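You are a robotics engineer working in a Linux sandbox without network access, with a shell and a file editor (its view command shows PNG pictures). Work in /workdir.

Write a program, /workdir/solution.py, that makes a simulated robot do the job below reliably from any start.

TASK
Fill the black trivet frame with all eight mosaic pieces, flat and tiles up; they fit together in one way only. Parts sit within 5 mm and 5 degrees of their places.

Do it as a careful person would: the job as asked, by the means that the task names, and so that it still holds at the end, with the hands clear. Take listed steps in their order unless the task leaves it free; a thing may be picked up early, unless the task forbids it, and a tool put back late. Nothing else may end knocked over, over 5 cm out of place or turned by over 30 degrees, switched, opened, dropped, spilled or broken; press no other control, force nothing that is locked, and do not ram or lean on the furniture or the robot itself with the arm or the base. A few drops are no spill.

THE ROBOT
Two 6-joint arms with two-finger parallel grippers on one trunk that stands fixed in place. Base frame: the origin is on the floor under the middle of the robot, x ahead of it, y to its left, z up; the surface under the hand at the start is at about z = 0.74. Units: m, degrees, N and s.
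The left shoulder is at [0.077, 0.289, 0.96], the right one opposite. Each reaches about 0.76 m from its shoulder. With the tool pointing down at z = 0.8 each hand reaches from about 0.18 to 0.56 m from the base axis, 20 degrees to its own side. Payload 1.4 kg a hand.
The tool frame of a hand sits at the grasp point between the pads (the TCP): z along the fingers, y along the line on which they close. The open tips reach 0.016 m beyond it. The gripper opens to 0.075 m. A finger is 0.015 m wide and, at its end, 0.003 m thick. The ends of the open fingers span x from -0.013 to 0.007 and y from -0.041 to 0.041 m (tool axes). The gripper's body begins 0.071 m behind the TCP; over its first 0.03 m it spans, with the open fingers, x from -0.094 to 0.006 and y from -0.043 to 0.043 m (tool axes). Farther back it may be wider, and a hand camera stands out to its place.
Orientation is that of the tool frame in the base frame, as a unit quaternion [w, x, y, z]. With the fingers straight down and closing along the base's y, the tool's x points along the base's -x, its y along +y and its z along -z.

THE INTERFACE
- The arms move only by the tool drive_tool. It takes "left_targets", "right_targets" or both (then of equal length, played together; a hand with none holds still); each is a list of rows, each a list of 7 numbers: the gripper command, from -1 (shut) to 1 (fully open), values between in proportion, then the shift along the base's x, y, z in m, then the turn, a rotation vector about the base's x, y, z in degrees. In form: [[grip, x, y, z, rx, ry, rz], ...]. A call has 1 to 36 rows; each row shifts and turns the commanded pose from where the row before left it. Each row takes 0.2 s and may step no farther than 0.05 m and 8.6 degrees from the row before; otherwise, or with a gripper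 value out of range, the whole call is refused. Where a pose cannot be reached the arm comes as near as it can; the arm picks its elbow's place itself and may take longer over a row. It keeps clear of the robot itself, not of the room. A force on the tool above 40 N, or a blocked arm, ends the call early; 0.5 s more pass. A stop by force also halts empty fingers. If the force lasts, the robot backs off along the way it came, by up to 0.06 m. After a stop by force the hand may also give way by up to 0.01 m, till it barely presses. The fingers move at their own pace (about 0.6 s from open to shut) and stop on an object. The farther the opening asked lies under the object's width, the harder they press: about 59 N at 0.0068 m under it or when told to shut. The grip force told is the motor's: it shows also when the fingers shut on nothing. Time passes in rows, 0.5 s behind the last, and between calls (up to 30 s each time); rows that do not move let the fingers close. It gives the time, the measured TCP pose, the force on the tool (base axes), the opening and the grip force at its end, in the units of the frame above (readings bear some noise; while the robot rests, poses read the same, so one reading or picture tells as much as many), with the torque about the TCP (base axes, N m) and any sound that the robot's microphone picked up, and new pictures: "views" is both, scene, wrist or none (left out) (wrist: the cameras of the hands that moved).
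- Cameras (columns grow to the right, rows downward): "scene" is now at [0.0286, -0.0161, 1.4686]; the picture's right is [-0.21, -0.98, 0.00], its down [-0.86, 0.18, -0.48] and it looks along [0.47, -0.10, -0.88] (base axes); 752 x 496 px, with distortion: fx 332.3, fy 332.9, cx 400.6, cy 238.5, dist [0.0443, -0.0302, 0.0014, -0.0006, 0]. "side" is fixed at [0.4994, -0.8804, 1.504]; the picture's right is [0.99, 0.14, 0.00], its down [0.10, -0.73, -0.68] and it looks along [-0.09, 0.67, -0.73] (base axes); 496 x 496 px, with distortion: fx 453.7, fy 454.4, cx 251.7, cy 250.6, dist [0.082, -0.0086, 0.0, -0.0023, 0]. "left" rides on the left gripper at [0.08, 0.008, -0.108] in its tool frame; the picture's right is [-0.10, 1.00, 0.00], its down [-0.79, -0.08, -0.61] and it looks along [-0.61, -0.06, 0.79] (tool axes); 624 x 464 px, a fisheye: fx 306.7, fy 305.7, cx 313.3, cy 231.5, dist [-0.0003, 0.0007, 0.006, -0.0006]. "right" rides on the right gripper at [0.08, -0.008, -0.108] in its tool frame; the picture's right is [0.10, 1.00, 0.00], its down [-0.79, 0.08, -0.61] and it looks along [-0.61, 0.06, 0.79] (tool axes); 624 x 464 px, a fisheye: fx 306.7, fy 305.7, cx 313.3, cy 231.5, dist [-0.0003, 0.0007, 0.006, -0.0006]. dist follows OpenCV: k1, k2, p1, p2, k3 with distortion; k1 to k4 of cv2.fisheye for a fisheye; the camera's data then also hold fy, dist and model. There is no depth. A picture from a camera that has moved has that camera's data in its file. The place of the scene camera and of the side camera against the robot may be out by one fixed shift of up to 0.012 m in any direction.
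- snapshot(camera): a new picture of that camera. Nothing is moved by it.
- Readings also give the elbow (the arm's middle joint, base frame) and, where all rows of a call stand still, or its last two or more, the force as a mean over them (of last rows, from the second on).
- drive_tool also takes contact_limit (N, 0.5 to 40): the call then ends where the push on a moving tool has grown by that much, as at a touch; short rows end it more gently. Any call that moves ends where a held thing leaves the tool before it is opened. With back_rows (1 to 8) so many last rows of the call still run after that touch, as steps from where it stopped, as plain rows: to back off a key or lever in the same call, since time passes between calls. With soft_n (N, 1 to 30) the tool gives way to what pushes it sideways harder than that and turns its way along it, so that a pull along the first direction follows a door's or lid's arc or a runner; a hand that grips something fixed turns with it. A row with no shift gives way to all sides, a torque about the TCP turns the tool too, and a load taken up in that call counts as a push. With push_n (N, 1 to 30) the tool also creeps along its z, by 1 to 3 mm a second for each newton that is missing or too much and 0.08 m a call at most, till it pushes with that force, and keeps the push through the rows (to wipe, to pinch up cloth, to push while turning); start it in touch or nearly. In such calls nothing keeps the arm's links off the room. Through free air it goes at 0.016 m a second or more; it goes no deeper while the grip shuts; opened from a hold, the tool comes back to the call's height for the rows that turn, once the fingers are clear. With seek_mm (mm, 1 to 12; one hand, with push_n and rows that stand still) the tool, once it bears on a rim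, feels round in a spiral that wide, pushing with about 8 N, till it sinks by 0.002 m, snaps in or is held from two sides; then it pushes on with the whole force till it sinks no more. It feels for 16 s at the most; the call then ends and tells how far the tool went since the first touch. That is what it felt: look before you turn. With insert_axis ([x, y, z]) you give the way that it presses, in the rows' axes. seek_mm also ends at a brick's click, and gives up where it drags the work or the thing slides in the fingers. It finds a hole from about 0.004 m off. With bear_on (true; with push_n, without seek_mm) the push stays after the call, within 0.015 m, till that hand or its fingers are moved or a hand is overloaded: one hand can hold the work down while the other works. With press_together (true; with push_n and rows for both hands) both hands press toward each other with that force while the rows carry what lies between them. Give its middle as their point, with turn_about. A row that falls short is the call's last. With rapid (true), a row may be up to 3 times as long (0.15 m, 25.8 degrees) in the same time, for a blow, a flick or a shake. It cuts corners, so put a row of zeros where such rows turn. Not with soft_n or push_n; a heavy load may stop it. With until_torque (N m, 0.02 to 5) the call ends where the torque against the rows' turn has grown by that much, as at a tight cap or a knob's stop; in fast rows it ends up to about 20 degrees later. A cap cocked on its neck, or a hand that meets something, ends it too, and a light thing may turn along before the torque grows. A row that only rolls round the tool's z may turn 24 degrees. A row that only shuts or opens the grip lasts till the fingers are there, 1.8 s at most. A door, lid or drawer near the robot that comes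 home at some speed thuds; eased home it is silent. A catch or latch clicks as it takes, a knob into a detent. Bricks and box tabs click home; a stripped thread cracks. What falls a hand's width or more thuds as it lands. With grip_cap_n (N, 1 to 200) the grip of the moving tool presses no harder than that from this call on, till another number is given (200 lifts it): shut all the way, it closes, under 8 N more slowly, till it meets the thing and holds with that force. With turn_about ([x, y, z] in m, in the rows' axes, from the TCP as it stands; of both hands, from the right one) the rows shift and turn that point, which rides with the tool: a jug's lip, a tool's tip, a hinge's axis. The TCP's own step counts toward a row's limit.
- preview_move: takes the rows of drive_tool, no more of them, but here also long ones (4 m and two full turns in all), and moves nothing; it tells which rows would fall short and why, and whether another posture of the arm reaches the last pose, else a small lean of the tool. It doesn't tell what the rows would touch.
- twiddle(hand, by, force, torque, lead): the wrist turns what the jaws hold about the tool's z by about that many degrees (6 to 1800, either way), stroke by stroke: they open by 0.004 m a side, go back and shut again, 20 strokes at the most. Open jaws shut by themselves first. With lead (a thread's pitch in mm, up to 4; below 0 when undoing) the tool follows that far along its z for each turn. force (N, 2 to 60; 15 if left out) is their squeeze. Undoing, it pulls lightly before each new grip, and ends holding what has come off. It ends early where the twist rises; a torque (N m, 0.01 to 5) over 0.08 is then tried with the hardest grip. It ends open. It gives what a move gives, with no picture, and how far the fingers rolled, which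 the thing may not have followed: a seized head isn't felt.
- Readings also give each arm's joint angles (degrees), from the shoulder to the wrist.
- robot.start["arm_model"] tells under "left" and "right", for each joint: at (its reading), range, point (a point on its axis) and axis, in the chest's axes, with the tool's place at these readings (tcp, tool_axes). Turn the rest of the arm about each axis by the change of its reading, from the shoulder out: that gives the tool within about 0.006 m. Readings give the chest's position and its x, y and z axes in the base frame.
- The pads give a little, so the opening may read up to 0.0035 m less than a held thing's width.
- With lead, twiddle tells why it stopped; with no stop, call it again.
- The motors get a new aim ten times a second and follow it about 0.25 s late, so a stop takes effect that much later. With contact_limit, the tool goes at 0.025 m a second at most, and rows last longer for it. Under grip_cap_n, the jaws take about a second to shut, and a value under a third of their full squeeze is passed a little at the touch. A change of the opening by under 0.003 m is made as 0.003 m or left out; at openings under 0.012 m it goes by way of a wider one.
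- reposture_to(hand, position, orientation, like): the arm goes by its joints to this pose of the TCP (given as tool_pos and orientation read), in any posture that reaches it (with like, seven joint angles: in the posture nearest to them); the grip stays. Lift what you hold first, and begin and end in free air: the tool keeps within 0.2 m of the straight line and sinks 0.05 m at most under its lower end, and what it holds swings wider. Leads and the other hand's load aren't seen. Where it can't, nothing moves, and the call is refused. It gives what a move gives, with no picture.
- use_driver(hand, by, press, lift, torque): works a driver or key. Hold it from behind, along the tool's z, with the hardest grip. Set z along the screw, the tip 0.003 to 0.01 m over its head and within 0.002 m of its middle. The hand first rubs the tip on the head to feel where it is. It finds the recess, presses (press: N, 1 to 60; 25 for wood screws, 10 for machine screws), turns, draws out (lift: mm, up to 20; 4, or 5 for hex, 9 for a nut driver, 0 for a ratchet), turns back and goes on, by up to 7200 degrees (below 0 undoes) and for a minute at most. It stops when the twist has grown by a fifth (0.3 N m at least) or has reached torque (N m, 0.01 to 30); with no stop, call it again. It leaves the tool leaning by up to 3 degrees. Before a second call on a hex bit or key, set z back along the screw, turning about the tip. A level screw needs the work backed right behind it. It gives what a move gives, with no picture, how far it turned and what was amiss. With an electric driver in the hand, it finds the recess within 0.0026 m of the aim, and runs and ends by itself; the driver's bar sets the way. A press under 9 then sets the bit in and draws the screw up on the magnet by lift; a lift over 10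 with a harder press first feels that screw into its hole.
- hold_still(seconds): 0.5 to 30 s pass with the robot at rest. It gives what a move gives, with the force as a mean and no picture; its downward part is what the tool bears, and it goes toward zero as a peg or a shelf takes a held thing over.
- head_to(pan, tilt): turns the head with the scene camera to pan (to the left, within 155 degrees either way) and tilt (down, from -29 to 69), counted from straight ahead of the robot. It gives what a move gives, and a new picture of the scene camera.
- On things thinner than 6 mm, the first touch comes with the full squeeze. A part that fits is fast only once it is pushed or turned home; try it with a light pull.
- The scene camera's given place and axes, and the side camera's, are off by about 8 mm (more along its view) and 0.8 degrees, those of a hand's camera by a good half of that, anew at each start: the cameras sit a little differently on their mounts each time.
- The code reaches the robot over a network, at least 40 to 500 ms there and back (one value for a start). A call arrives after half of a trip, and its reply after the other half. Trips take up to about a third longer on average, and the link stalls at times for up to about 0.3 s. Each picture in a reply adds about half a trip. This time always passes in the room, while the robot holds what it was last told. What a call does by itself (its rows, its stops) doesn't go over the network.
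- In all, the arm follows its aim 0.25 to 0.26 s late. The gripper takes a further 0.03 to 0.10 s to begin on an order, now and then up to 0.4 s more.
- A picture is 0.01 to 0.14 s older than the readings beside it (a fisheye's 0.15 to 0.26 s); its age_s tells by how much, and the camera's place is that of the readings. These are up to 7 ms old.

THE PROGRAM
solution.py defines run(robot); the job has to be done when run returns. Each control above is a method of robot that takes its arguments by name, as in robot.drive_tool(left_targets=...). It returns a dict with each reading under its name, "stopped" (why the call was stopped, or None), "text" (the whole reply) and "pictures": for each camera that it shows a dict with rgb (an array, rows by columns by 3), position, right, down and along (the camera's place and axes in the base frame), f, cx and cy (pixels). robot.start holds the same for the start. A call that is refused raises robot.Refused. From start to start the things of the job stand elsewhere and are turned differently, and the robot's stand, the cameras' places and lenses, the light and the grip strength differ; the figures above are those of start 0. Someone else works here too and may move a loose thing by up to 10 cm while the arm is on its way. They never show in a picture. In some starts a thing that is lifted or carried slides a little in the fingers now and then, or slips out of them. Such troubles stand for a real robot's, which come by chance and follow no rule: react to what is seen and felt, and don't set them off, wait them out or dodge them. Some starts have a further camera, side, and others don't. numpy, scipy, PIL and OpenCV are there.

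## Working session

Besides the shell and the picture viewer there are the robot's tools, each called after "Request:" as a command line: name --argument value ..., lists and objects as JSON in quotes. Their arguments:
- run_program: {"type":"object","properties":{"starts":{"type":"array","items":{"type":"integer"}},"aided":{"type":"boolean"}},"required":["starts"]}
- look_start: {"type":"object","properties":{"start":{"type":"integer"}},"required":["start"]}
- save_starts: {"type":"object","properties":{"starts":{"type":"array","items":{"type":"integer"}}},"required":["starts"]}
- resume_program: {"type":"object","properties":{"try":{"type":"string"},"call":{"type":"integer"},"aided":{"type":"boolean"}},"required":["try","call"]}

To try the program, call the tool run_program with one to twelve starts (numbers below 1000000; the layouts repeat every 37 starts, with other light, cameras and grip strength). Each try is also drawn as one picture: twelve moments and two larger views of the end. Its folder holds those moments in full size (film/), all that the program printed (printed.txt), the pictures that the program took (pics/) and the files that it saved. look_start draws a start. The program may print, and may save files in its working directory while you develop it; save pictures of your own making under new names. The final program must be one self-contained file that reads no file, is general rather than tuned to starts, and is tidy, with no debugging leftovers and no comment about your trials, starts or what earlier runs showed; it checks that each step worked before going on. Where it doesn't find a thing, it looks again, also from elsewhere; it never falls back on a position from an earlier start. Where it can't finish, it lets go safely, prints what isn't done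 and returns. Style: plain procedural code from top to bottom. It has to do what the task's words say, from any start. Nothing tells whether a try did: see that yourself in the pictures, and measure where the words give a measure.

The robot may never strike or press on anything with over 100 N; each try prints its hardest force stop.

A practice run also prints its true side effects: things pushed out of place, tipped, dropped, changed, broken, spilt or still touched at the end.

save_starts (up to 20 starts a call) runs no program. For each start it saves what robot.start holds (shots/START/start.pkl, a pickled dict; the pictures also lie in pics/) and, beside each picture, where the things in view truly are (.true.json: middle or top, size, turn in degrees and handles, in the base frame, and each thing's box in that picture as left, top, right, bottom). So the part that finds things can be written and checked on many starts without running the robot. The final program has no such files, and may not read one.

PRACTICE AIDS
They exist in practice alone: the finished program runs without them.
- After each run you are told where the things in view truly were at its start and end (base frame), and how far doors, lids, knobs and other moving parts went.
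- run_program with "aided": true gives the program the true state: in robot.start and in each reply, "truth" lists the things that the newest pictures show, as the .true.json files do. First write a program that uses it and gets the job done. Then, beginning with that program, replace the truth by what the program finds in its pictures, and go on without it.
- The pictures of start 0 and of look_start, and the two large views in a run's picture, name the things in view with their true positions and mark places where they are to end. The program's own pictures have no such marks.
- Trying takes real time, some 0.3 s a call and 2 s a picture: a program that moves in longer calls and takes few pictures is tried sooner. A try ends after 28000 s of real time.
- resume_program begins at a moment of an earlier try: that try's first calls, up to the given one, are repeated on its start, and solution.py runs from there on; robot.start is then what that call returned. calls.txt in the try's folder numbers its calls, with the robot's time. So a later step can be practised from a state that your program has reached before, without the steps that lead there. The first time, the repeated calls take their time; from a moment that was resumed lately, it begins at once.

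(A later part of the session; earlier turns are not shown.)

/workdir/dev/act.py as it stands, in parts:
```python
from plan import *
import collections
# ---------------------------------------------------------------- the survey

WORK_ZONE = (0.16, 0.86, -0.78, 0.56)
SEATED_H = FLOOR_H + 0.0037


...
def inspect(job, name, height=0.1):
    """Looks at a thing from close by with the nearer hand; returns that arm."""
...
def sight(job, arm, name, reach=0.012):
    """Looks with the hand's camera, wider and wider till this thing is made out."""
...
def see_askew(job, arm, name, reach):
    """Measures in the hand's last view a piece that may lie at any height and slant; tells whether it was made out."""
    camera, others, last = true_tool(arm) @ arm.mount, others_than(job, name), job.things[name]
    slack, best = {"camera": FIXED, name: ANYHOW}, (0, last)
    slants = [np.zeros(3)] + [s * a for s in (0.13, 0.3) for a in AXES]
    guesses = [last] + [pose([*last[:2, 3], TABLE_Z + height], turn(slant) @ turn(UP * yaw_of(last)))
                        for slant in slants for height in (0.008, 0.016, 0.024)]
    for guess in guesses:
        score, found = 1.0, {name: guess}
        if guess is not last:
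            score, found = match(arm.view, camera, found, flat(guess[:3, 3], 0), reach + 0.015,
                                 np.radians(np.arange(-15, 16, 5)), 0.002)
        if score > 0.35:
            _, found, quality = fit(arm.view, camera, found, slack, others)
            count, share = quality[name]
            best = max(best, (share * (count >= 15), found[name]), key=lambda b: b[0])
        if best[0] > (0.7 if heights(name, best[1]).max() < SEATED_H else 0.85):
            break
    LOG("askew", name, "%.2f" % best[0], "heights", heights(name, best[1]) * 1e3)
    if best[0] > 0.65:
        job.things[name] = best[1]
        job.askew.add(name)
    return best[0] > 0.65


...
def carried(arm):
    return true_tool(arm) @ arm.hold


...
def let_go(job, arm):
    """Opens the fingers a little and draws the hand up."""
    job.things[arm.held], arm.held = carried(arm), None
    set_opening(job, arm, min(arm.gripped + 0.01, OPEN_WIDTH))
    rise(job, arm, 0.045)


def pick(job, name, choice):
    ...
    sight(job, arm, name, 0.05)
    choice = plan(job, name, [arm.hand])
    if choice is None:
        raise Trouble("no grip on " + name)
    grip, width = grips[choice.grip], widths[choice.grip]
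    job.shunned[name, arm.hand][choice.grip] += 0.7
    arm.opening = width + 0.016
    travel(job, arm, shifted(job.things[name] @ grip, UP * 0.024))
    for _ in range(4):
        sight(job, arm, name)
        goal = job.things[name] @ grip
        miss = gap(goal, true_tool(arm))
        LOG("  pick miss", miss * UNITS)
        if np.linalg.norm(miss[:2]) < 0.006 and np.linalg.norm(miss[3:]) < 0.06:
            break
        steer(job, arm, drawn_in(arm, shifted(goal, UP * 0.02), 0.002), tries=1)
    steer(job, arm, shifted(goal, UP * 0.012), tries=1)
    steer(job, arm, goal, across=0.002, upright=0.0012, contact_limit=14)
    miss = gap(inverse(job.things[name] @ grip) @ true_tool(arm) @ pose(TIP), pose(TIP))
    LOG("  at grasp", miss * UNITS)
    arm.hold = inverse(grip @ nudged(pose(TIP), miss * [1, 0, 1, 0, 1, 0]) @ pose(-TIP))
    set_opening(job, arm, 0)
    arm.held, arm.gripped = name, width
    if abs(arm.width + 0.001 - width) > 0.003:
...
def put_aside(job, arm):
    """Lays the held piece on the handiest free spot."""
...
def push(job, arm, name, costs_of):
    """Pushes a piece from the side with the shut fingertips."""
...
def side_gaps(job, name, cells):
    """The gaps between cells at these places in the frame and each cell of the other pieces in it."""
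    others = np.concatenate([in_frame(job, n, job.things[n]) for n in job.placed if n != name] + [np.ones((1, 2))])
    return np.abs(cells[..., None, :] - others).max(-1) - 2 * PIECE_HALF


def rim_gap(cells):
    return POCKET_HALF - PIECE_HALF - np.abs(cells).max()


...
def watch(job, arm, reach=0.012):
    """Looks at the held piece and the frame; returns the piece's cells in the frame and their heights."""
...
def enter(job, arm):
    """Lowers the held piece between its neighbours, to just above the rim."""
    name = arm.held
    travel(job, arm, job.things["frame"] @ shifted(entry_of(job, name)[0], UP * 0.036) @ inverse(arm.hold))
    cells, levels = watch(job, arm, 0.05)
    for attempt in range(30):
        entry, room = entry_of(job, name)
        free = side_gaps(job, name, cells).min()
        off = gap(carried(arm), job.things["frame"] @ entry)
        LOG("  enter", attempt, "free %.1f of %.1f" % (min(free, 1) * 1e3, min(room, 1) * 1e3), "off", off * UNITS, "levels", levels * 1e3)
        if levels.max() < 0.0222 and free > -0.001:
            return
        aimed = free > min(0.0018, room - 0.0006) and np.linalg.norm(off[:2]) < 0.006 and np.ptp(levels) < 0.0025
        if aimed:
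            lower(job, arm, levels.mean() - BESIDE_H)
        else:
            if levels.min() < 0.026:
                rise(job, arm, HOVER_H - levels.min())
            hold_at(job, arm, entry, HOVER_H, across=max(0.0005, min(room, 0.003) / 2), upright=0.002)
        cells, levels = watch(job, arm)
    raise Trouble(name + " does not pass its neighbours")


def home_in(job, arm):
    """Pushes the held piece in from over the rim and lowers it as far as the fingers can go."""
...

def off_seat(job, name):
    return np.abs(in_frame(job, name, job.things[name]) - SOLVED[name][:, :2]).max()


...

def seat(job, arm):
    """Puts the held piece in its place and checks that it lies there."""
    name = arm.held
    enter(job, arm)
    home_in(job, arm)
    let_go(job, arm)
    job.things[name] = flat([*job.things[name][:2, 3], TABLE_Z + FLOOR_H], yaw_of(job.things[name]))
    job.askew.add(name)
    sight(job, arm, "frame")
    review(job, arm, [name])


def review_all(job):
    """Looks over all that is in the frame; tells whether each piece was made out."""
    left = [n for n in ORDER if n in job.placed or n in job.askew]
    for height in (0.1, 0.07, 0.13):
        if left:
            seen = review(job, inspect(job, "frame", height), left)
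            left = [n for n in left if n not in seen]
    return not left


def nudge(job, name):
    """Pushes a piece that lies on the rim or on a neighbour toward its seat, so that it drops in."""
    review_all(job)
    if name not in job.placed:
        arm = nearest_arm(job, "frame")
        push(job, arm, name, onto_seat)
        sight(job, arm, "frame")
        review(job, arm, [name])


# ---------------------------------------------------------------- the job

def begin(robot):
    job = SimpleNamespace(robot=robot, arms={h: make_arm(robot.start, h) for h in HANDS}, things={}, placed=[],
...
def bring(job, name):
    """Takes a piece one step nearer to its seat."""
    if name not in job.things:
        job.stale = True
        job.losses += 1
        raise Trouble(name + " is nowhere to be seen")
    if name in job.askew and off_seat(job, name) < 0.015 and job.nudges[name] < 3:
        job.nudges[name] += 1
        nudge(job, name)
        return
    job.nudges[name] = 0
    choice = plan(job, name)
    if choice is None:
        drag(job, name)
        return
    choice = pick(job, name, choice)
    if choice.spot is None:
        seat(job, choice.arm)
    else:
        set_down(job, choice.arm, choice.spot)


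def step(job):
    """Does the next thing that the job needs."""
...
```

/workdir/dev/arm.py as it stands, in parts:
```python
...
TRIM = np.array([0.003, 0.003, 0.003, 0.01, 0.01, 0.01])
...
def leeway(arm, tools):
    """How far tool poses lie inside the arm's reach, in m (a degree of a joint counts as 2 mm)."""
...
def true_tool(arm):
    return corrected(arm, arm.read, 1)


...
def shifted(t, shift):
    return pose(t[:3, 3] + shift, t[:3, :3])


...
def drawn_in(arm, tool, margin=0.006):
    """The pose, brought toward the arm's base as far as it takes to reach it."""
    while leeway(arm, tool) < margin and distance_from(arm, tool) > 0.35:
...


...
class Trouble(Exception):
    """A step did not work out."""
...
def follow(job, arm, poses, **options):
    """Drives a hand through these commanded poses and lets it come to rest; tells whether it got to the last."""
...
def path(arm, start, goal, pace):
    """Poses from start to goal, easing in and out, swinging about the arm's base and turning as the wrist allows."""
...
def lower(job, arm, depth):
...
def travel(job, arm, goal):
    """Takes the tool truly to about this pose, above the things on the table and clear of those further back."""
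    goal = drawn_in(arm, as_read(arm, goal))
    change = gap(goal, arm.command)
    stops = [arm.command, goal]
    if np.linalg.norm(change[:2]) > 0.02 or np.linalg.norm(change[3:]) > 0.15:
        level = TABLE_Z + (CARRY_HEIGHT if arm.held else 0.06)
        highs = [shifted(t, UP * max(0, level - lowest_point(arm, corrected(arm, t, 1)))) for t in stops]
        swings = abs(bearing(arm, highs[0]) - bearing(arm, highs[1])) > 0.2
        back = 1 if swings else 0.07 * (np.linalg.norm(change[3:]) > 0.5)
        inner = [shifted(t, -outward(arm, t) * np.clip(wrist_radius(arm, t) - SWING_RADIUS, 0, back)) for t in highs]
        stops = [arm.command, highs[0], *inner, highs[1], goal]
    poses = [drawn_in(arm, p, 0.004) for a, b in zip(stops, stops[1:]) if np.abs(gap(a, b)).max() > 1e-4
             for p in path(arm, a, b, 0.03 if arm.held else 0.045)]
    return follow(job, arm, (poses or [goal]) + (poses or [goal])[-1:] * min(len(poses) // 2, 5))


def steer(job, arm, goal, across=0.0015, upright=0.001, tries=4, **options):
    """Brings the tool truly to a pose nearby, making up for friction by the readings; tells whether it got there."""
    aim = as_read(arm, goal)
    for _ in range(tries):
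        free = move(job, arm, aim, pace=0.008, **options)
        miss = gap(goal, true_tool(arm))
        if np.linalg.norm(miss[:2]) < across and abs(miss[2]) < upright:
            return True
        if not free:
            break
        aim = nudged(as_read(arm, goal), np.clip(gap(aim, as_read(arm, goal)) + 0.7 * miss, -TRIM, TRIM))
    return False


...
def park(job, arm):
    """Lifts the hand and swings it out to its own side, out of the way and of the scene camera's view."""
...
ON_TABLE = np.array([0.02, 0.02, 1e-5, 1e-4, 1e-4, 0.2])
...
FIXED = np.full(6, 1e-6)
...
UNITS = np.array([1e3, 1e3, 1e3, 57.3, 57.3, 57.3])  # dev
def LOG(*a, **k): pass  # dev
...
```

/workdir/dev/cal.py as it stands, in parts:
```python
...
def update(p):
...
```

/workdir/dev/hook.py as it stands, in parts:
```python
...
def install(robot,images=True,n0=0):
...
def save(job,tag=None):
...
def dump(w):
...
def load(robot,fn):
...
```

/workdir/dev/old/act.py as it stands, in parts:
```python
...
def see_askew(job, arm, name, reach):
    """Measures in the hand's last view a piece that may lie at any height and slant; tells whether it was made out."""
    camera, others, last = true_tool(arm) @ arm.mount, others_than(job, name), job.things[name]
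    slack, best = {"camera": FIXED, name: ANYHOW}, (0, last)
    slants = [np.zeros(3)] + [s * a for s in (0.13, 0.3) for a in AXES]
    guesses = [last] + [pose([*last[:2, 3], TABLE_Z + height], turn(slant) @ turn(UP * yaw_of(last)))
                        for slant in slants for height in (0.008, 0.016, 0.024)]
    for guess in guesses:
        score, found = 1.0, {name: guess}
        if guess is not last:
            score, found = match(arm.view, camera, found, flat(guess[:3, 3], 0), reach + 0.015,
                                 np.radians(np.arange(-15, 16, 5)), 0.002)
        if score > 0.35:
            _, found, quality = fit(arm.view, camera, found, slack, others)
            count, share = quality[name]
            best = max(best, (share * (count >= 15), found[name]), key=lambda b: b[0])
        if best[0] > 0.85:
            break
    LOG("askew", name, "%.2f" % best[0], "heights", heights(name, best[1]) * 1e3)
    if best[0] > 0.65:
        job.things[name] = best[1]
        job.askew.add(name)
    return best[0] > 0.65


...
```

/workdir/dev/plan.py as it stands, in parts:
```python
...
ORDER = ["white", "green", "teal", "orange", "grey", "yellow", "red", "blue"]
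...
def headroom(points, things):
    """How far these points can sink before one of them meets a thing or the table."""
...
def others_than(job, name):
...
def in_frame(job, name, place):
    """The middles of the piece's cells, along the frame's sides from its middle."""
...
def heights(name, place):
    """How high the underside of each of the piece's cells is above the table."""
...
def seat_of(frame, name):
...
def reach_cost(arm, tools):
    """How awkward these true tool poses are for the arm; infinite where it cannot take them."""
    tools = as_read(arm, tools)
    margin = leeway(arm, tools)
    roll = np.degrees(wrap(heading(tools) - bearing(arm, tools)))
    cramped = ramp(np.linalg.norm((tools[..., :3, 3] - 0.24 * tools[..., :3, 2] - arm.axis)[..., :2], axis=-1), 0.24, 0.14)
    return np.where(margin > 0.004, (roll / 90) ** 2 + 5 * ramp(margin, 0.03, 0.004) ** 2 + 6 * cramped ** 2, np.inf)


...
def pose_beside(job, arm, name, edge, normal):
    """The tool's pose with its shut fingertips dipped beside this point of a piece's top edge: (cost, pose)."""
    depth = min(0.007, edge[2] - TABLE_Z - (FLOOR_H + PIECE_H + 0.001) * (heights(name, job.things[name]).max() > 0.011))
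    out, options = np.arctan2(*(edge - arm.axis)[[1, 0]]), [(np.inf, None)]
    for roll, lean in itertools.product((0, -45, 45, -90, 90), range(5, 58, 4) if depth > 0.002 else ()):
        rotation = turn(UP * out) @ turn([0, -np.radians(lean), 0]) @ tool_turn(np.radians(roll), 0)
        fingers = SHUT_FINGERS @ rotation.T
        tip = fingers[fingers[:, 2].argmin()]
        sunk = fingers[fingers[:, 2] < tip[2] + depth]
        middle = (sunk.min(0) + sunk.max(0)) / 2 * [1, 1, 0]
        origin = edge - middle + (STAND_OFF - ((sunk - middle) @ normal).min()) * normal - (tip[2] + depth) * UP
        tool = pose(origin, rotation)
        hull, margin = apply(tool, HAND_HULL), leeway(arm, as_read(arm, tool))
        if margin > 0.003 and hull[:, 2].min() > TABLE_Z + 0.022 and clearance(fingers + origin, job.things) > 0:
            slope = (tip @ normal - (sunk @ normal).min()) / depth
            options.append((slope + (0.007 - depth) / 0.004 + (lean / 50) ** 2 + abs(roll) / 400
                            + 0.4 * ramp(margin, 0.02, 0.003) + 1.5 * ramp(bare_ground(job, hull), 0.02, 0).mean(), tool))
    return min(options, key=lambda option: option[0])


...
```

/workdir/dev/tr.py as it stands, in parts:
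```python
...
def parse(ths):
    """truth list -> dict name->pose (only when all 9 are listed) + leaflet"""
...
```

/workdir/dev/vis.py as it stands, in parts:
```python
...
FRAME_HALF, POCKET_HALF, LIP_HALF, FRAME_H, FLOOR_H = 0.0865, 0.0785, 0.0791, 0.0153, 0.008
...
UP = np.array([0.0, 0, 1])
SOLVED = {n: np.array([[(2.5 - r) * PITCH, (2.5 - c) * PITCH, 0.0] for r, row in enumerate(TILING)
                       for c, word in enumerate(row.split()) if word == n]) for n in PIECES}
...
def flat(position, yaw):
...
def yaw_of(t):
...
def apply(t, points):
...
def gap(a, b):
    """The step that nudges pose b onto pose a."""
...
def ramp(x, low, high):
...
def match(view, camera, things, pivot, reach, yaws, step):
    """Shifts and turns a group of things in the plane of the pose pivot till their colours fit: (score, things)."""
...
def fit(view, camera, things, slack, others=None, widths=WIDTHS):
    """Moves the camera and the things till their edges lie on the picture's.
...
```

```bash
cd /workdir/dev; python - <<'E'
s=open('arm.py').read()
s=s.replace('''    return follow(job, arm, (poses or [goal]) + (poses or [goal])[-1:] * min(len(poses) // 2, 5))
''','''    follow(job, arm, poses + [goal] * (1 + min(len(poses) // 2, 4)))
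    if (np.abs(gap(arm.read, arm.command)) > 2 * TRIM).any():
        arm.command = arm.read
''')
s=s.replace('''    for _ in range(tries):
        free = move''','''    for _ in range(tries):
        if leeway(arm, aim) < 0.002:
            raise Trouble("the %s arm does not reach" % arm.hand)
        free = move''')
open('arm.py','w').write(s)
s=open('plan.py').read()
s=s.replace("np.where(margin > 0.004, (roll / 90) ** 2 + 5 * ramp(margin, 0.03, 0.004) ** 2 + 6","np.where(margin > 0.006, (roll / 90) ** 2 + 6 * ramp(margin, 0.042, 0.006) ** 2 + 6")
s=s.replace("if margin > 0.003 and hull","if margin > 0.005 and hull")
open('plan.py','w').write(s)
s=open('act.py').read()
s=s.replace('''    for _ in range(4):
        sight(job, arm, name)
        goal = job.things[name] @ grip
        miss = gap(goal, true_tool(arm))
        LOG("  pick miss", miss * UNITS)
''','''    for _ in range(4):
        sight(job, arm, name)
        goal = job.things[name] @ grip
        miss = gap(goal, true_tool(arm))
        LOG("  pick miss", miss * UNITS)
        if np.linalg.norm(miss[:2]) > 0.03 or np.linalg.norm(miss[3:]) > 0.3:
            raise Trouble(name + " is no longer where it was")
''').replace("steer(job, arm, drawn_in(arm, shifted(goal, UP * 0.02), 0.002), tries=1)","steer(job, arm, shifted(goal, UP * 0.018), tries=1)")
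s=s.replace('''        else:
            return
        cells, levels = watch(job, arm)
''','''        else:
            return
        cells, levels = watch(job, arm)
    raise Trouble(name + " does not get past the rim")
''')
a=s.index('def off_seat('); b=s.index('def seat(')
s=s[:a]+'''def off_seat(job, name, place):
    return np.abs(in_frame(job, name, place) - SOLVED[name][:, :2]).max()


def see_seated(job, arm, name):
    """Tells whether the hand's last view shows the piece flat in its seat, and enters its place if so."""
    camera, guess = true_tool(arm) @ arm.mount, {name: seat_of(job.things["frame"], name)}
    guess = match(arm.view, camera, guess, guess[name], 0.006, np.radians([-3, 0, 3]), 0.0015)[1]
    _, found, quality = fit(arm.view, camera, guess, {"camera": FIXED, name: ON_TABLE}, others_than(job, name))
    cells, (count, share) = in_frame(job, name, found[name]), quality[name]
    LOG("  seated?", name, "%d/%.2f rim %.1f side %.1f off %.1f" % (count, share, rim_gap(cells) * 1e3, min(side_gaps(job, name, cells).min(), 0.099) * 1e3, off_seat(job, name, found[name]) * 1e3))
    if count < 15 or share < 0.72 or rim_gap(cells) < -0.0015 or off_seat(job, name, found[name]) > 0.009:
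        return False
    job.things.update(found)
    return True


def review(job, arm, names):
    """Sorts these pieces by the hand's last view into those in their seats and those askew; returns those made out."""
    seen = []
    for name in names:
        if see_seated(job, arm, name):
            job.askew.discard(name)
            job.placed = [n for n in ORDER if n in job.placed or n == name]
        elif see_askew(job, arm, name, 0.005):
            job.placed = [n for n in job.placed if n != name]
        else:
            continue
        seen.append(name)
    return seen


'''+s[b:]
a=s.index('def review_all('); b=s.index('# ---------------------------------------------------------------- the job')
s=s[:a]+'''def review_all(job):
    """Looks over all that is in the frame; tells whether each piece was made out."""
    left = [n for n in ORDER if n in job.placed or n in job.askew]
    for height in (0.09, 0.06, 0.12):
        if left:
            seen = review(job, inspect(job, "frame", height), left)
            left = [n for n in left if n not in seen]
    return not left


def nudge(job, name):
    """Pushes a piece that lies on the rim or on a neighbour toward its seat, so that it drops in."""
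    review_all(job)
    if name not in job.placed:
        arm = inspect(job, name, 0.06)
        review(job, arm, [name])
    if name not in job.placed:
        push(job, arm, name, onto_seat)
        sight(job, arm, "frame")
        review(job, arm, [name])


'''+s[b:]
s=s.replace("off_seat(job, name) < 0.015 and","off_seat(job, name, job.things[name]) < 0.015 and")
s=s.replace('''        if best[0] > (0.7 if heights(name, best[1]).max() < SEATED_H else 0.85):
''','''        if best[0] > 0.85:
''').replace('\nSEATED_H = FLOOR_H + 0.0037','')
open('act.py','w').write(s)
E
cat > /workdir/dev/shim.py <<'E'
import sys; sys.path.insert(0,'/workdir/dev')
import hook, traceback
from act import *
RESUME=None
def run(robot):
    sys.stdout=open("out.txt","w",buffering=1)
    if RESUME:
        robot=hook.install(robot,n0=RESUME[1]); job=hook.load(robot,'/workdir/runs/%s/state_%d.pkl'%RESUME)
    else:
        robot=hook.install(robot); job=begin(robot)
    troubles=0
    try:
        for _ in range(45):
            if job.done or troubles>7: break
            try: step(job)
            except Trouble as t: print('TROUBLE',t); troubles+=1
            hook.save(job)
        for a in job.arms.values():
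            if not a.held: park(job,a)
        print('PLACED',len(job.placed),job.done,'calls',robot.n)
    except Exception: traceback.print_exc(file=sys.stdout)
    hook.dump(robot)
E
ls ../runs/023_start36/state_4*; sed 's/^RESUME=None/RESUME=("023_start36",424)/' shim.py > ../solution.py; python t19.py 023_start36 blue,white,red,orange 421 426
```

```text
../runs/023_start36/state_424.pkl
../runs/023_start36/state_436.pkl
../runs/023_start36/state_438.pkl
../runs/023_start36/state_452.pkl
../runs/023_start36/state_464.pkl
421 white [-0.8  1.8  0. ] yaw 0.0 tilt 0.0 | red [ 0.9 -0.9  0. ] yaw 0.0 tilt 0.0 | orange [1.8 1.  0. ] yaw 0.0 tilt 0.0
424 blue [-4.8  0.   3. ] yaw -1.0 tilt 6.0 | white [-0.6  0.8  0. ] yaw 0.0 tilt 0.0 | red [ 0.9 -0.9  0. ] yaw 0.0 tilt 0.0 | orange [1.8 1.  0. ] yaw 0.0 tilt 0.0
426 blue [-4.8  0.   3. ] yaw -1.0 tilt 6.0 | white [-0.6  0.8  0. ] yaw 0.0 tilt 0.0 | red [ 0.9 -0.9  0. ] yaw 0.0 tilt 0.0 | orange [1.8 1.  0. ] yaw 0.0 tilt 0.0
```

```bash
cd /workdir/dev; python - <<'E'
s=open('act.py').read()
a=s.index('def review('); b=s.index('def seat(')
s=s[:a]+'''def review(job, arm, names):
    """Sorts these pieces by the hand's last view into those in their seats and those askew; returns those made out."""
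    seen = []
    for name in names:
        seated = see_seated(job, arm, name)
        if seated or see_askew(job, arm, name, 0.005):
            place = job.things[name]
            job.placed = [n for n in job.placed if n != name]
            if heights(name, place).max() < FLOOR_H + 0.003 and off_seat(job, name, place) < 0.009:
                job.things[name] = flat([*place[:2, 3], TABLE_Z + FLOOR_H], yaw_of(place))
                job.askew.discard(name)
                job.placed.append(name)
            seen.append(name)
    return seen


'''+s[b:]
s=s.replace('''        seated = see_seated(job, arm, name)
        if seated or see_askew''','''        if see_seated(job, arm, name) or see_askew''')
open('act.py','w').write(s)
E
```

```text
(no output)
```

Request:
resume_program --try "runs/023_start36" --call 424 --aided true

```text
start 36: the program ran to its end; ended at 808 s after 17 calls; force stops 1, the hardest at 40 N; side effects: none; picture: runs/024_start36/film.png
truly, at the start (base frame, m): trivet frame middle [0.542, -0.248, 0.747], turned 78.0 degrees; mosaic piece middle [0.456, -0.506, 0.748], turned -159.0 degrees; mosaic piece middle [0.595, 0.0, 0.748], turned 21.0 degrees; mosaic piece middle [0.437, -0.665, 0.748], turned -97.0 degrees; mosaic piece middle [0.373, -0.313, 0.748], turned 159.0 degrees; mosaic piece middle [0.557, -0.452, 0.748], turned -39.0 degrees; mosaic piece middle [0.556, 0.117, 0.748], turned 27.0 degrees; mosaic piece middle [0.668, -0.62, 0.748], turned -96.0 degrees; mosaic piece middle [0.434, 0.035, 0.748], turned 54.0 degrees
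truly, at the end (base frame, m): trivet frame middle [0.542, -0.248, 0.747], turned 78.0 degrees; mosaic piece middle [0.509, -0.268, 0.756], turned 168.0 degrees; mosaic piece middle [0.596, -0.247, 0.756], turned 168.0 degrees; mosaic piece middle [0.568, -0.308, 0.756], turned 168.0 degrees; mosaic piece middle [0.538, -0.208, 0.756], turned 168.0 degrees; mosaic piece middle [0.498, -0.199, 0.756], turned 168.0 degrees; mosaic piece middle [0.588, -0.219, 0.756], turned 169.0 degrees; mosaic piece middle [0.55, -0.264, 0.756], turned 168.0 degrees; mosaic piece middle [0.495, -0.277, 0.756], turned 168.0 degrees
truly, parts that move: gift carton back top flap turns from 90 (shut) to 0 (open) degrees: 0 at the start, 0 to 0 on the way, 0 at the end
```

```bash
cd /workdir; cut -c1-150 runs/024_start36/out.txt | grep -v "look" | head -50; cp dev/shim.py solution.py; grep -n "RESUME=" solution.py
```

```text
[426]   seated? white 48/0.99 rim -0.3 side 0.3 off 1.3
[426]   seated? green 58/0.93 rim 0.2 side 0.1 off 1.9
[426]   seated? teal 60/0.97 rim 2.1 side -0.1 off 1.9
[426]   seated? orange 60/0.98 rim 26.0 side -0.0 off 1.6
[426]   seated? grey 60/0.93 rim 0.6 side -0.1 off 0.4
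[426]   seated? yellow 36/1.00 rim 25.5 side 0.1 off 1.5
[426]   seated? red 49/0.99 rim 0.4 side -0.0 off 0.8
[426]   seated? blue 45/0.69 rim -5.8 side 0.2 off 6.8
[426] askew blue 0.94 heights [11.5 13.4 15.2 15.6]
[428]   seated? blue 48/0.54 rim -5.0 side 0.2 off 6.0
[428] askew blue 0.92 heights [ 9.3 11.8 14.3 13.8]
[435]   push blue at [-1.3 -0.6 -0.5 -0.1 -0.1  0.2] by [-7.8  1.6  0. ] tool z [ 15.6  -0.8 -98.8]
[436]   pushed [-9.3  1.1 -3.9 -0.1  0.1  0.3]
[438]   seated? blue 48/0.94 rim -0.1 side 1.2 off 1.1
--- saved at call 438 clock 790.6 placed 8
[440]   seated? white 48/1.00 rim 0.2 side 0.4 off 1.0
[440]   seated? green 56/0.96 rim 0.8 side -0.1 off 2.0
[440]   seated? teal 60/0.95 rim 2.1 side -0.1 off 1.4
[440]   seated? orange 60/0.96 rim 26.1 side -0.3 off 1.9
[440]   seated? grey 60/0.96 rim 0.5 side -0.3 off 0.5
[440]   seated? yellow 36/1.00 rim 25.2 side 0.0 off 1.8
[440]   seated? red 53/0.92 rim -0.0 side -0.1 off 1.0
[440]   seated? blue 46/0.96 rim -0.2 side 1.0 off 1.2
--- saved at call 440 clock 799.6 placed 8
PLACED 8 True calls 441
4:RESUME=None
```

```bash
cd /workdir/dev; cat >> act.py <<'E'


def withdraw(job):
    """Lays down whatever is still held and takes both hands clear."""
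    for arm in job.arms.values():
        if arm.held:
            try:
                put_aside(job, arm)
            except Trouble:
                if arm.held:
                    lower(job, arm, headroom(apply(carried(arm), CELLS[arm.held]), others_than(job, arm.held)))
                    let_go(job, arm)
        park(job, arm)


def run(robot):
    job, troubles = begin(robot), 0
    for _ in range(MOST_STEPS):
        try:
            step(job)
        except (Trouble, robot.Refused) as trouble:
            print("Trouble:", trouble)
            troubles += 1
        SAVE(job)
        if job.done or troubles > MOST_TROUBLES:
            break
    withdraw(job)
    missing = [n for n in ORDER if n not in job.placed]
    if missing:
        print("Not done: these pieces are not in their seats:", ", ".join(missing))
    elif job.done:
        print("Done: all eight pieces lie in the frame.")
    else:
        print("All eight pieces were put in, but the last check did not make out each of them.")
E
python - <<'E'
s=open('/workdir/dev/act.py').read()
s=s.replace('''# ---------------------------------------------------------------- the job

''','''# ---------------------------------------------------------------- the job

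MOST_STEPS, MOST_TROUBLES = 90, 25


''').replace('import collections\n','def SAVE(job): pass  # dev\n')
open('/workdir/dev/act.py','w').write(s)
E
cat > build.py <<'E'
"""joins the modules into one file without the development lines"""
import ast,re,sys
HEAD='''"""Fills the trivet frame with its eight mosaic pieces.

The head camera gives a rough map of the table. The hand cameras refine it: the edges of the frame and of the
pieces are fitted to each picture, which also tells where the hand truly is. Each piece is gripped (after being
pulled nearer or handed over by way of the table, if need be), lowered between its neighbours, moved in over its
seat, let go and checked.
"""
import itertools
from types import SimpleNamespace

import cv2
import numpy as np
from scipy.spatial.transform import Rotation
'''
out=[HEAD]
for m in('vis','arm','plan','act'):
    src=open('/workdir/dev/%s.py'%m).read(); lines=src.split('\n'); drop=set()
    for node in ast.walk(ast.parse(src)):
        if isinstance(node,(ast.Import,ast.ImportFrom)) or (isinstance(node,ast.Expr) and isinstance(node.value,ast.Call) and getattr(node.value.func,'id','') in('LOG','KEEP','SAVE')):
            drop|=set(range(node.lineno-1,node.end_lineno))
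    body='\n'.join(l for i,l in enumerate(lines) if i not in drop and not l.rstrip().endswith('# dev')).strip('\n')
    out.append(body+'\n')
text=out[0]+'\n'+'\n\n'.join(out[1:])
text=re.sub(r'\n{4,}','\n\n\n',text)
ast.parse(text)
open(sys.argv[1] if len(sys.argv)>1 else '/workdir/solution.py','w').write(text)
print(len(text.split('\n')),'lines; long:',[i+1 for i,l in enumerate(text.split('\n')) if len(l)>120])
E
python build.py /tmp/sol.py; python -m pyflakes /tmp/sol.py 2>&1 | head
cat > shim.py <<'E'
import sys; sys.path.insert(0,'/workdir/dev')
import hook, traceback, act
RESUME=None
def run(robot):
    sys.stdout=open("out.txt","w",buffering=1)
    robot=hook.install(robot,n0=RESUME[1] if RESUME else 0)
    if RESUME: act.begin=lambda robot: hook.load(robot,'/workdir/runs/%s/state_%d.pkl'%RESUME)
    act.SAVE=hook.save; act.MOST_STEPS=50; act.MOST_TROUBLES=9
    try: act.run(robot)
    except Exception: traceback.print_exc(file=sys.stdout)
    print('calls',robot.n)
    hook.dump(robot)
E
cp shim.py ../solution.py
cat > rep.sh <<'E'
cd /workdir/runs; for r in $(ls -d $1*); do echo "== $r $(tail -2 $r/out.txt | tr '\n' ' ' | cut -c1-110) picks $(grep -c 'at grasp' $r/out.txt) pushes $(grep -c ' push ' $r/out.txt)"; grep -E "Trouble|!call|!sound|Error|askew" $r/out.txt | grep -vE "held thing left|changed by as much" | cut -c1-150 | head -${2:-12}; done
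E
chmod +x rep.sh
```

```text
1529 lines; long: [465, 704, 743, 887, 945, 967, 981, 1019, 1053]
python3.13: No module named pyflakes
```

Request:
run_program --starts '[1,2,3,4,5,6]' --aided true

```text
start 1: the program ran to its end; ended at 514 s after 284 calls; force stops 0; side effects: none; picture: runs/025_start1/film.png
truly, at the start (base frame, m): trivet frame middle [0.408, -0.164, 0.747], turned -81.0 degrees; mosaic piece middle [0.468, -0.318, 0.748], turned -9.0 degrees; mosaic piece middle [0.558, 0.206, 0.748], turned -44.0 degrees; mosaic piece middle [0.367, -0.474, 0.748], turned 158.0 degrees; mosaic piece middle [0.309, 0.009, 0.748], turned 88.0 degrees; mosaic piece middle [0.649, -0.428, 0.748], turned -96.0 degrees; mosaic piece middle [0.396, 0.213, 0.748], turned 93.0 degrees; mosaic piece middle [0.537, -0.473, 0.748], turned -159.0 degrees; mosaic piece middle [0.43, 0.049, 0.748], turned 53.0 degrees
truly, at the end (base frame, m): trivet frame middle [0.408, -0.164, 0.747], turned -81.0 degrees; mosaic piece middle [0.387, -0.193, 0.756], turned -170.0 degrees; mosaic piece middle [0.457, -0.141, 0.756], turned -170.0 degrees; mosaic piece middle [0.454, -0.208, 0.756], turned -171.0 degrees; mosaic piece middle [0.389, -0.127, 0.756], turned -170.0 degrees; mosaic piece middle [0.351, -0.134, 0.756], turned -171.0 degrees; mosaic piece middle [0.439, -0.118, 0.756], turned -170.0 degrees; mosaic piece middle [0.422, -0.173, 0.756], turned -170.0 degrees; mosaic piece middle [0.375, -0.208, 0.756], turned -171.0 degrees
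truly, parts that move: gift carton front top flap turns from 90 (shut) to 0 (open) degrees: 0 at the start, 0 to 0 on the way, 0 at the end; gift carton left wall turns from 90 (shut) to 0 (open) degrees: 2 at the start, 2 to 2 on the way, 2 at the end; gift carton left top flap turns from 90 (shut) to 0 (open) degrees: 0 at the start, 0 to 0 on the way, 0 at the end

start 2: the program ran to its end; ended at 571 s after 332 calls; force stops 0; side effects: none; picture: runs/025_start2/film.png
truly, at the start (base frame, m): trivet frame middle [0.617, -0.163, 0.747], turned 175.0 degrees; mosaic piece middle [0.455, -0.218, 0.748], turned -67.0 degrees; mosaic piece middle [0.471, 0.055, 0.748], turned -108.0 degrees; mosaic piece middle [0.471, -0.405, 0.748], turned -122.0 degrees; mosaic piece middle [0.436, 0.197, 0.748], turned -3.0 degrees; mosaic piece middle [0.423, -0.119, 0.748], turned 0.0 degrees; mosaic piece middle [0.578, 0.231, 0.748], turned -66.0 degrees; mosaic piece middle [0.6, -0.35, 0.748], turned 95.0 degrees; mosaic piece middle [0.617, 0.107, 0.748], turned -24.0 degrees
truly, at the end (base frame, m): trivet frame middle [0.617, -0.163, 0.747], turned 175.0 degrees; mosaic piece middle [0.589, -0.185, 0.756], turned 174.0 degrees; mosaic piece middle [0.671, -0.154, 0.756], turned 175.0 degrees; mosaic piece middle [0.65, -0.217, 0.756], turned 175.0 degrees; mosaic piece middle [0.609, -0.122, 0.756], turned 175.0 degrees; mosaic piece middle [0.569, -0.119, 0.756], turned 174.0 degrees; mosaic piece middle [0.659, -0.128, 0.756], turned 175.0 degrees; mosaic piece middle [0.628, -0.175, 0.756], turned 175.0 degrees; mosaic piece middle [0.574, -0.197, 0.756], turned 175.0 degrees
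truly, parts that move: gift carton left top flap turns from 90 (shut) to 0 (open) degrees: 0 at the start, 0 to 0 on the way, 0 at the end; gift carton front top flap turns from 90 (shut) to 0 (open) degrees: 0 at the start, 0 to 0 on the way, 0 at the end

start 3: the program ran to its end; ended at 509 s after 251 calls; force stops 0; side effects: none; picture: runs/025_start3/film.png
truly, at the start (base frame, m): trivet frame middle [0.429, -0.032, 0.747], turned -103.0 degrees; mosaic piece middle [0.249, -0.099, 0.748], turned -175.0 degrees; mosaic piece middle [0.476, 0.401, 0.748], turned 124.0 degrees; mosaic piece middle [0.421, -0.384, 0.748], turned -180.0 degrees; mosaic piece middle [0.307, 0.158, 0.748], turned 118.0 degrees; mosaic piece middle [0.442, -0.206, 0.748], turned -163.0 degrees; mosaic piece middle [0.291, 0.289, 0.748], turned 13.0 degrees; mosaic piece middle [0.303, -0.239, 0.748], turned 23.0 degrees; mosaic piece middle [0.48, 0.185, 0.748], turned -61.0 degrees
truly, at the end (base frame, m): trivet frame middle [0.429, -0.032, 0.747], turned -103.0 degrees; mosaic piece middle [0.41, -0.003, 0.756], turned 76.0 degrees; mosaic piece middle [0.43, -0.087, 0.756], turned 77.0 degrees; mosaic piece middle [0.371, -0.058, 0.756], turned 76.0 degrees; mosaic piece middle [0.469, -0.03, 0.756], turned 76.0 degrees; mosaic piece middle [0.479, 0.009, 0.756], turned 76.0 degrees; mosaic piece middle [0.457, -0.08, 0.756], turned 77.0 degrees; mosaic piece middle [0.414, -0.043, 0.756], turned 76.0 degrees; mosaic piece middle [0.401, 0.014, 0.756], turned 76.0 degrees
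truly, parts that move: gift carton back top flap turns from 90 (shut) to 0 (open) degrees: 0 at the start, 0 to 0 on the way, 0 at the end; gift carton right top flap turns from 90 (shut) to 0 (open) degrees: -0 at the start, -0 to -0 on the way, -0 at the end

start 4: the program ran to its end; ended at 522 s after 285 calls; force stops 0; side effects: none; picture: runs/025_start4/film.png
truly, at the start (base frame, m): trivet frame middle [0.328, -0.137, 0.747], turned -177.0 degrees; mosaic piece middle [0.467, -0.291, 0.748], turned -112.0 degrees; mosaic piece middle [0.425, 0.273, 0.748], turned 91.0 degrees; mosaic piece middle [0.344, -0.536, 0.748], turned 53.0 degrees; mosaic piece middle [0.388, 0.086, 0.748], turned -148.0 degrees; mosaic piece middle [0.313, -0.326, 0.748], turned -122.0 degrees; mosaic piece middle [0.251, 0.18, 0.748], turned 114.0 degrees; mosaic piece middle [0.47, -0.468, 0.748], turned 8.0 degrees; mosaic piece middle [0.493, -0.12, 0.748], turned -150.0 degrees
truly, at the end (base frame, m): trivet frame middle [0.328, -0.137, 0.747], turned -177.0 degrees; mosaic piece middle [0.305, -0.164, 0.756], turned -177.0 degrees; mosaic piece middle [0.379, -0.121, 0.756], turned -176.0 degrees; mosaic piece middle [0.371, -0.185, 0.756], turned -177.0 degrees; mosaic piece middle [0.314, -0.099, 0.756], turned -177.0 degrees; mosaic piece middle [0.276, -0.101, 0.756], turned -177.0 degrees; mosaic piece middle [0.365, -0.097, 0.756], turned -176.0 degrees; mosaic piece middle [0.343, -0.149, 0.756], turned -177.0 degrees; mosaic piece middle [0.292, -0.177, 0.756], turned -177.0 degrees
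truly, parts that move: gift carton back top flap turns from 90 (shut) to 0 (open) degrees: 0 at the start, 0 to 0 on the way, 0 at the end

start 5: the program ran to its end; ended at 908 s after 424 calls; force stops 0; side effects: none; picture: runs/025_start5/film.png
truly, at the start (base frame, m): trivet frame middle [0.616, -0.205, 0.747], turned -89.0 degrees; mosaic piece middle [0.466, -0.407, 0.748], turned 50.0 degrees; mosaic piece middle [0.494, 0.223, 0.748], turned -75.0 degrees; mosaic piece middle [0.44, -0.212, 0.748], turned 47.0 degrees; mosaic piece middle [0.437, -0.088, 0.748], turned -23.0 degrees; mosaic piece middle [0.581, -0.351, 0.748], turned 113.0 degrees; mosaic piece middle [0.456, 0.099, 0.748], turned -131.0 degrees; mosaic piece middle [0.494, -0.508, 0.748], turned -167.0 degrees; mosaic piece middle [0.638, 0.052, 0.748], turned -143.0 degrees
truly, at the end (base frame, m): trivet frame middle [0.616, -0.205, 0.747], turned -89.0 degrees; mosaic piece middle [0.466, -0.407, 0.748], turned 50.0 degrees; mosaic piece middle [0.418, -0.323, 0.748], turned -149.0 degrees; mosaic piece middle [0.44, -0.212, 0.748], turned 47.0 degrees; mosaic piece middle [0.437, -0.088, 0.748], turned -23.0 degrees; mosaic piece middle [0.581, -0.351, 0.748], turned 113.0 degrees; mosaic piece middle [0.456, 0.099, 0.748], turned -131.0 degrees; mosaic piece middle [0.494, -0.508, 0.748], turned -167.0 degrees; mosaic piece middle [0.638, 0.052, 0.748], turned -143.0 degrees
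truly, parts that move: gift carton back top flap turns from 90 (shut) to 0 (open) degrees: 0 at the start, 0 to 0 on the way, 0 at the end; gift carton right top flap turns from 90 (shut) to 0 (open) degrees: -0 at the start, -0 to -0 on the way, -0 at the end

start 6: the program ran to its end; ended at 540 s after 293 calls; force stops 0; side effects: none; picture: runs/025_start6/film.png
truly, at the start (base frame, m): trivet frame middle [0.54, -0.117, 0.747], turned -76.0 degrees; mosaic piece middle [0.661, -0.452, 0.748], turned -135.0 degrees; mosaic piece middle [0.367, 0.054, 0.748], turned -127.0 degrees; mosaic piece middle [0.378, -0.469, 0.748], turned 95.0 degrees; mosaic piece middle [0.319, -0.071, 0.748], turned -79.0 degrees; mosaic piece middle [0.494, -0.324, 0.748], turned 29.0 degrees; mosaic piece middle [0.485, 0.319, 0.748], turned -49.0 degrees; mosaic piece middle [0.487, -0.451, 0.748], turned -72.0 degrees; mosaic piece middle [0.527, 0.071, 0.748], turned 32.0 degrees
truly, at the end (base frame, m): trivet frame middle [0.54, -0.117, 0.747], turned -76.0 degrees; mosaic piece middle [0.521, -0.147, 0.756], turned -167.0 degrees; mosaic piece middle [0.588, -0.09, 0.756], turned -166.0 degrees; mosaic piece middle [0.59, -0.156, 0.756], turned -168.0 degrees; mosaic piece middle [0.519, -0.081, 0.756], turned -166.0 degrees; mosaic piece middle [0.481, -0.09, 0.756], turned -167.0 degrees; mosaic piece middle [0.569, -0.069, 0.756], turned -166.0 degrees; mosaic piece middle [0.556, -0.124, 0.756], turned -166.0 degrees; mosaic piece middle [0.511, -0.162, 0.756], turned -167.0 degrees
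truly, parts that move: gift carton back top flap turns from 90 (shut) to 0 (open) degrees: 0 at the start, 0 to 0 on the way, 0 at the end
```

```bash
cd /workdir; dev/rep.sh 025; head -70 runs/025_start5/out.txt | grep -v survey | cut -c1-150
```

```text
== 025_start1 Done: all eight pieces lie in the frame. calls 284  picks 11 pushes 0
Trouble: red slipped out of the fingers
== 025_start2 Done: all eight pieces lie in the frame. calls 332  picks 12 pushes 0
Trouble: grey is no longer where it was
== 025_start3 Done: all eight pieces lie in the frame. calls 251  picks 10 pushes 0
Trouble: orange slipped out of the fingers
[179] askew yellow 0.91 heights [7.6 7.8 7.6]
== 025_start4 Done: all eight pieces lie in the frame. calls 285  picks 10 pushes 0
   !call 46 drive_tool  ["right hand out of reach, approached as far as the arm can: row 2 (row 2: the arm would meet the robot's body; short by 0.006
Trouble: missed the grip on green
[54] askew green 0.00 heights [-0.5 -0.5 -0.5 -0.5 -0.5]
Trouble: lost sight of green
[63] askew green 0.44 heights [-0.6 -0.7 -1.3 -2.  -3.4]
Trouble: lost sight of green
   !call 70 drive_tool  ["right hand out of reach, approached as far as the arm can: row 2 (row 2: the arm would meet the robot's body; short by 0.013
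[72] askew green 0.00 heights [-0. -0. -0. -0. -0.]
Trouble: lost sight of green
[81] askew green 0.00 heights [-0. -0. -0. -0. -0.]
Trouble: lost sight of green
   !call 93 drive_tool  ["right hand out of reach, approached as far as the arm can: row 2 (row 2: the arm would meet the robot's body; short by 0.006
== 025_start5 Not done: these pieces are not in their seats: white, green, teal, orange, grey, yellow, red, blue calls 424  picks 12 pushes 0
Trouble: lost sight of frame
Trouble: lost sight of frame
Trouble: lost sight of frame
Trouble: lost sight of frame
Trouble: lost sight of frame
Trouble: the right arm does not reach
Trouble: white does not get past the rim
Trouble: white slipped out of the fingers
Trouble: lost sight of frame
Trouble: lost sight of frame
== 025_start6 Done: all eight pieces lie in the frame. calls 293  picks 12 pushes 0
[1] mount left [-4.1 -2.6 -4.4  0.   0.3 -0.2] 0.90
[2] mount right [-7.2 -2.5  1.5  0.2 -0.1 -0.2] 0.92
--- saved at call 5 clock 11.9 placed 0
[7] look frame 75/0.93 grey 60/0.88
[7] quarter [24.5 26.2 23.4 26.4]
--- saved at call 7 clock 21.5 placed 0
[7] plan white left 13 lean 14 cost 9.9 [0.4 0.2]
[10] look green 54/0.92 white 48/0.96
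[10] plan white left 13 lean 14 cost 8.7 [0.4 0.2]
[12] look green 54/0.95 white 43/0.89
[12]   pick miss [ -0.1   0.8 -23.5   0.7  -0.5  -0.2]
[15]   at grasp [ 0.6  0.3  0.4 -0.   0.1 -0.2]
[18] held white 30/0.98 [ 0.2 -0.1  0.1 -0.1 -0.  -0.1]
[18] look green 53/0.95
[20] held white 30/0.88 [ 0.2  0.2 -0.4  0.6  0.1  0.2]
[20] look 
[22]   set down [-0.2 -0.3 -0.3 -0.2]
[25] look green 15/1.00 white 46/0.92
--- saved at call 25 clock 61.4 placed 0
[25] plan white right 34 lean 34 cost 4.7 direct
[29] look green 57/0.94 white 48/0.94
[29] plan white right 34 lean 34 cost 5.3 direct
[31] look green 60/0.96 white 47/0.92
[31]   pick miss [  0.1   0.9 -25.6  -0.1  -0.4  -0.9]
[36]   at grasp [ 1.7 -0.8  1.6  0.2  0.1 -0.1]
[39] held white 30/0.97 [ 0.7 -0.3  0.1  0.1  0.5 -0.2]
[39] look green 60/0.97
[42] held white 29/0.86 [ 0.2 -0.3 -0.4 -0.3 -0.  -0.2]
[42] look frame 50/0.80 grey 30/0.98
[42]   enter 0 free 989.1 of 1000.0 off [-24.8   7.1  42.2   0.8   0.2  -0.1] levels [41.9 41.8 42.1 42.5]
[44] held white 29/0.95 [-0.1 -0.   0.1  0.4 -0.   0.3]
[44] look frame 46/0.74 grey 15/0.99
[44]   enter 1 free 1000.0 of 1000.0 off [-0.4  0.5 31.4  0.2  0.2 -0.8] levels [31.4 31.3 31.4 31.5]
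[46] held white 29/0.89 [ 0.1 -0.1 -0.2  0.1  0.   0. ]
[46] look frame 48/0.71 grey 16/0.98
[46]   enter 2 free 1000.0 of 1000.0 off [-1.8 -0.  19.7 -0.   0.7 -1. ] levels [19.9 19.6 19.5 19.5]
[46]   home 0 rim 2.4 off 0.5 depth 11.5 levels [19.9 19.6 19.5 19.5]
[48] held white 28/0.85 [ 0.   0.  -0.1  0.1 -0.1  0.2]
[48] look 
[49] held white 28/0.84 [-0.  -0.  -0.1 -0.1  0.   0. ]
[49] look 
[50] held white 28/0.90 [ 0.1 -0.1 -0.2  0.1  0.   0. ]
[50] look 
Trouble: lost sight of frame
--- saved at call 50 clock 113.3 placed 0
[53] held white 28/0.99 [-0.8  0.6  1.2 -0.3 -0.1  0.1]
[53] look green 60/0.96
[56]   set down [0.1 0.2 0.2 0.2]
[59] look green 60/0.96 white 48/0.97
--- saved at call 59 clock 135.7 placed 0
--- saved at call 62 clock 147.0 placed 0
[62] plan white right 34 lean 34 cost 5.9 direct
```

```bash
cd /workdir/runs/025_start5; python ../../dev/mont.py /tmp/m.png 2 0.8 dbg/0044.jpg dbg/0046.jpg dbg/0048.jpg dbg/0050.jpg; cat ../../dev/dbg.py
```

```text
from vis import *
def tool_of(r,h):
    q=r[h+'_orientation']; return pose(r[h+'_tool_pos'],Rotation.from_quat([q[1],q[2],q[3],q[0]]).as_matrix())
def draw(view,debug,s=2.4,gamma=.75):
    im=cv2.resize((255*(view['rgb'][...,::-1]/255.)**gamma).astype(np.uint8),None,fx=s,fy=s,interpolation=cv2.INTER_CUBIC)
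    cl=cv2.resize(view['clear'],None,fx=s,fy=s); e=cv2.Canny((cl*255).astype(np.uint8),50,100); im[e>0]=(255,128,0)
    for n,(px,nr,of,st,kd,*_) in debug.items():
        for p,k,o in zip(px,kd,agreement(of,st)):
            q=((p+.5)*s-.5); c=(0,255,0) if o>.5 else (0,0,255)
            if k==LESSER: continue
            cv2.circle(im,tuple((q*16).astype(int)),16,c,-1,cv2.LINE_AA,4)
    return im
```

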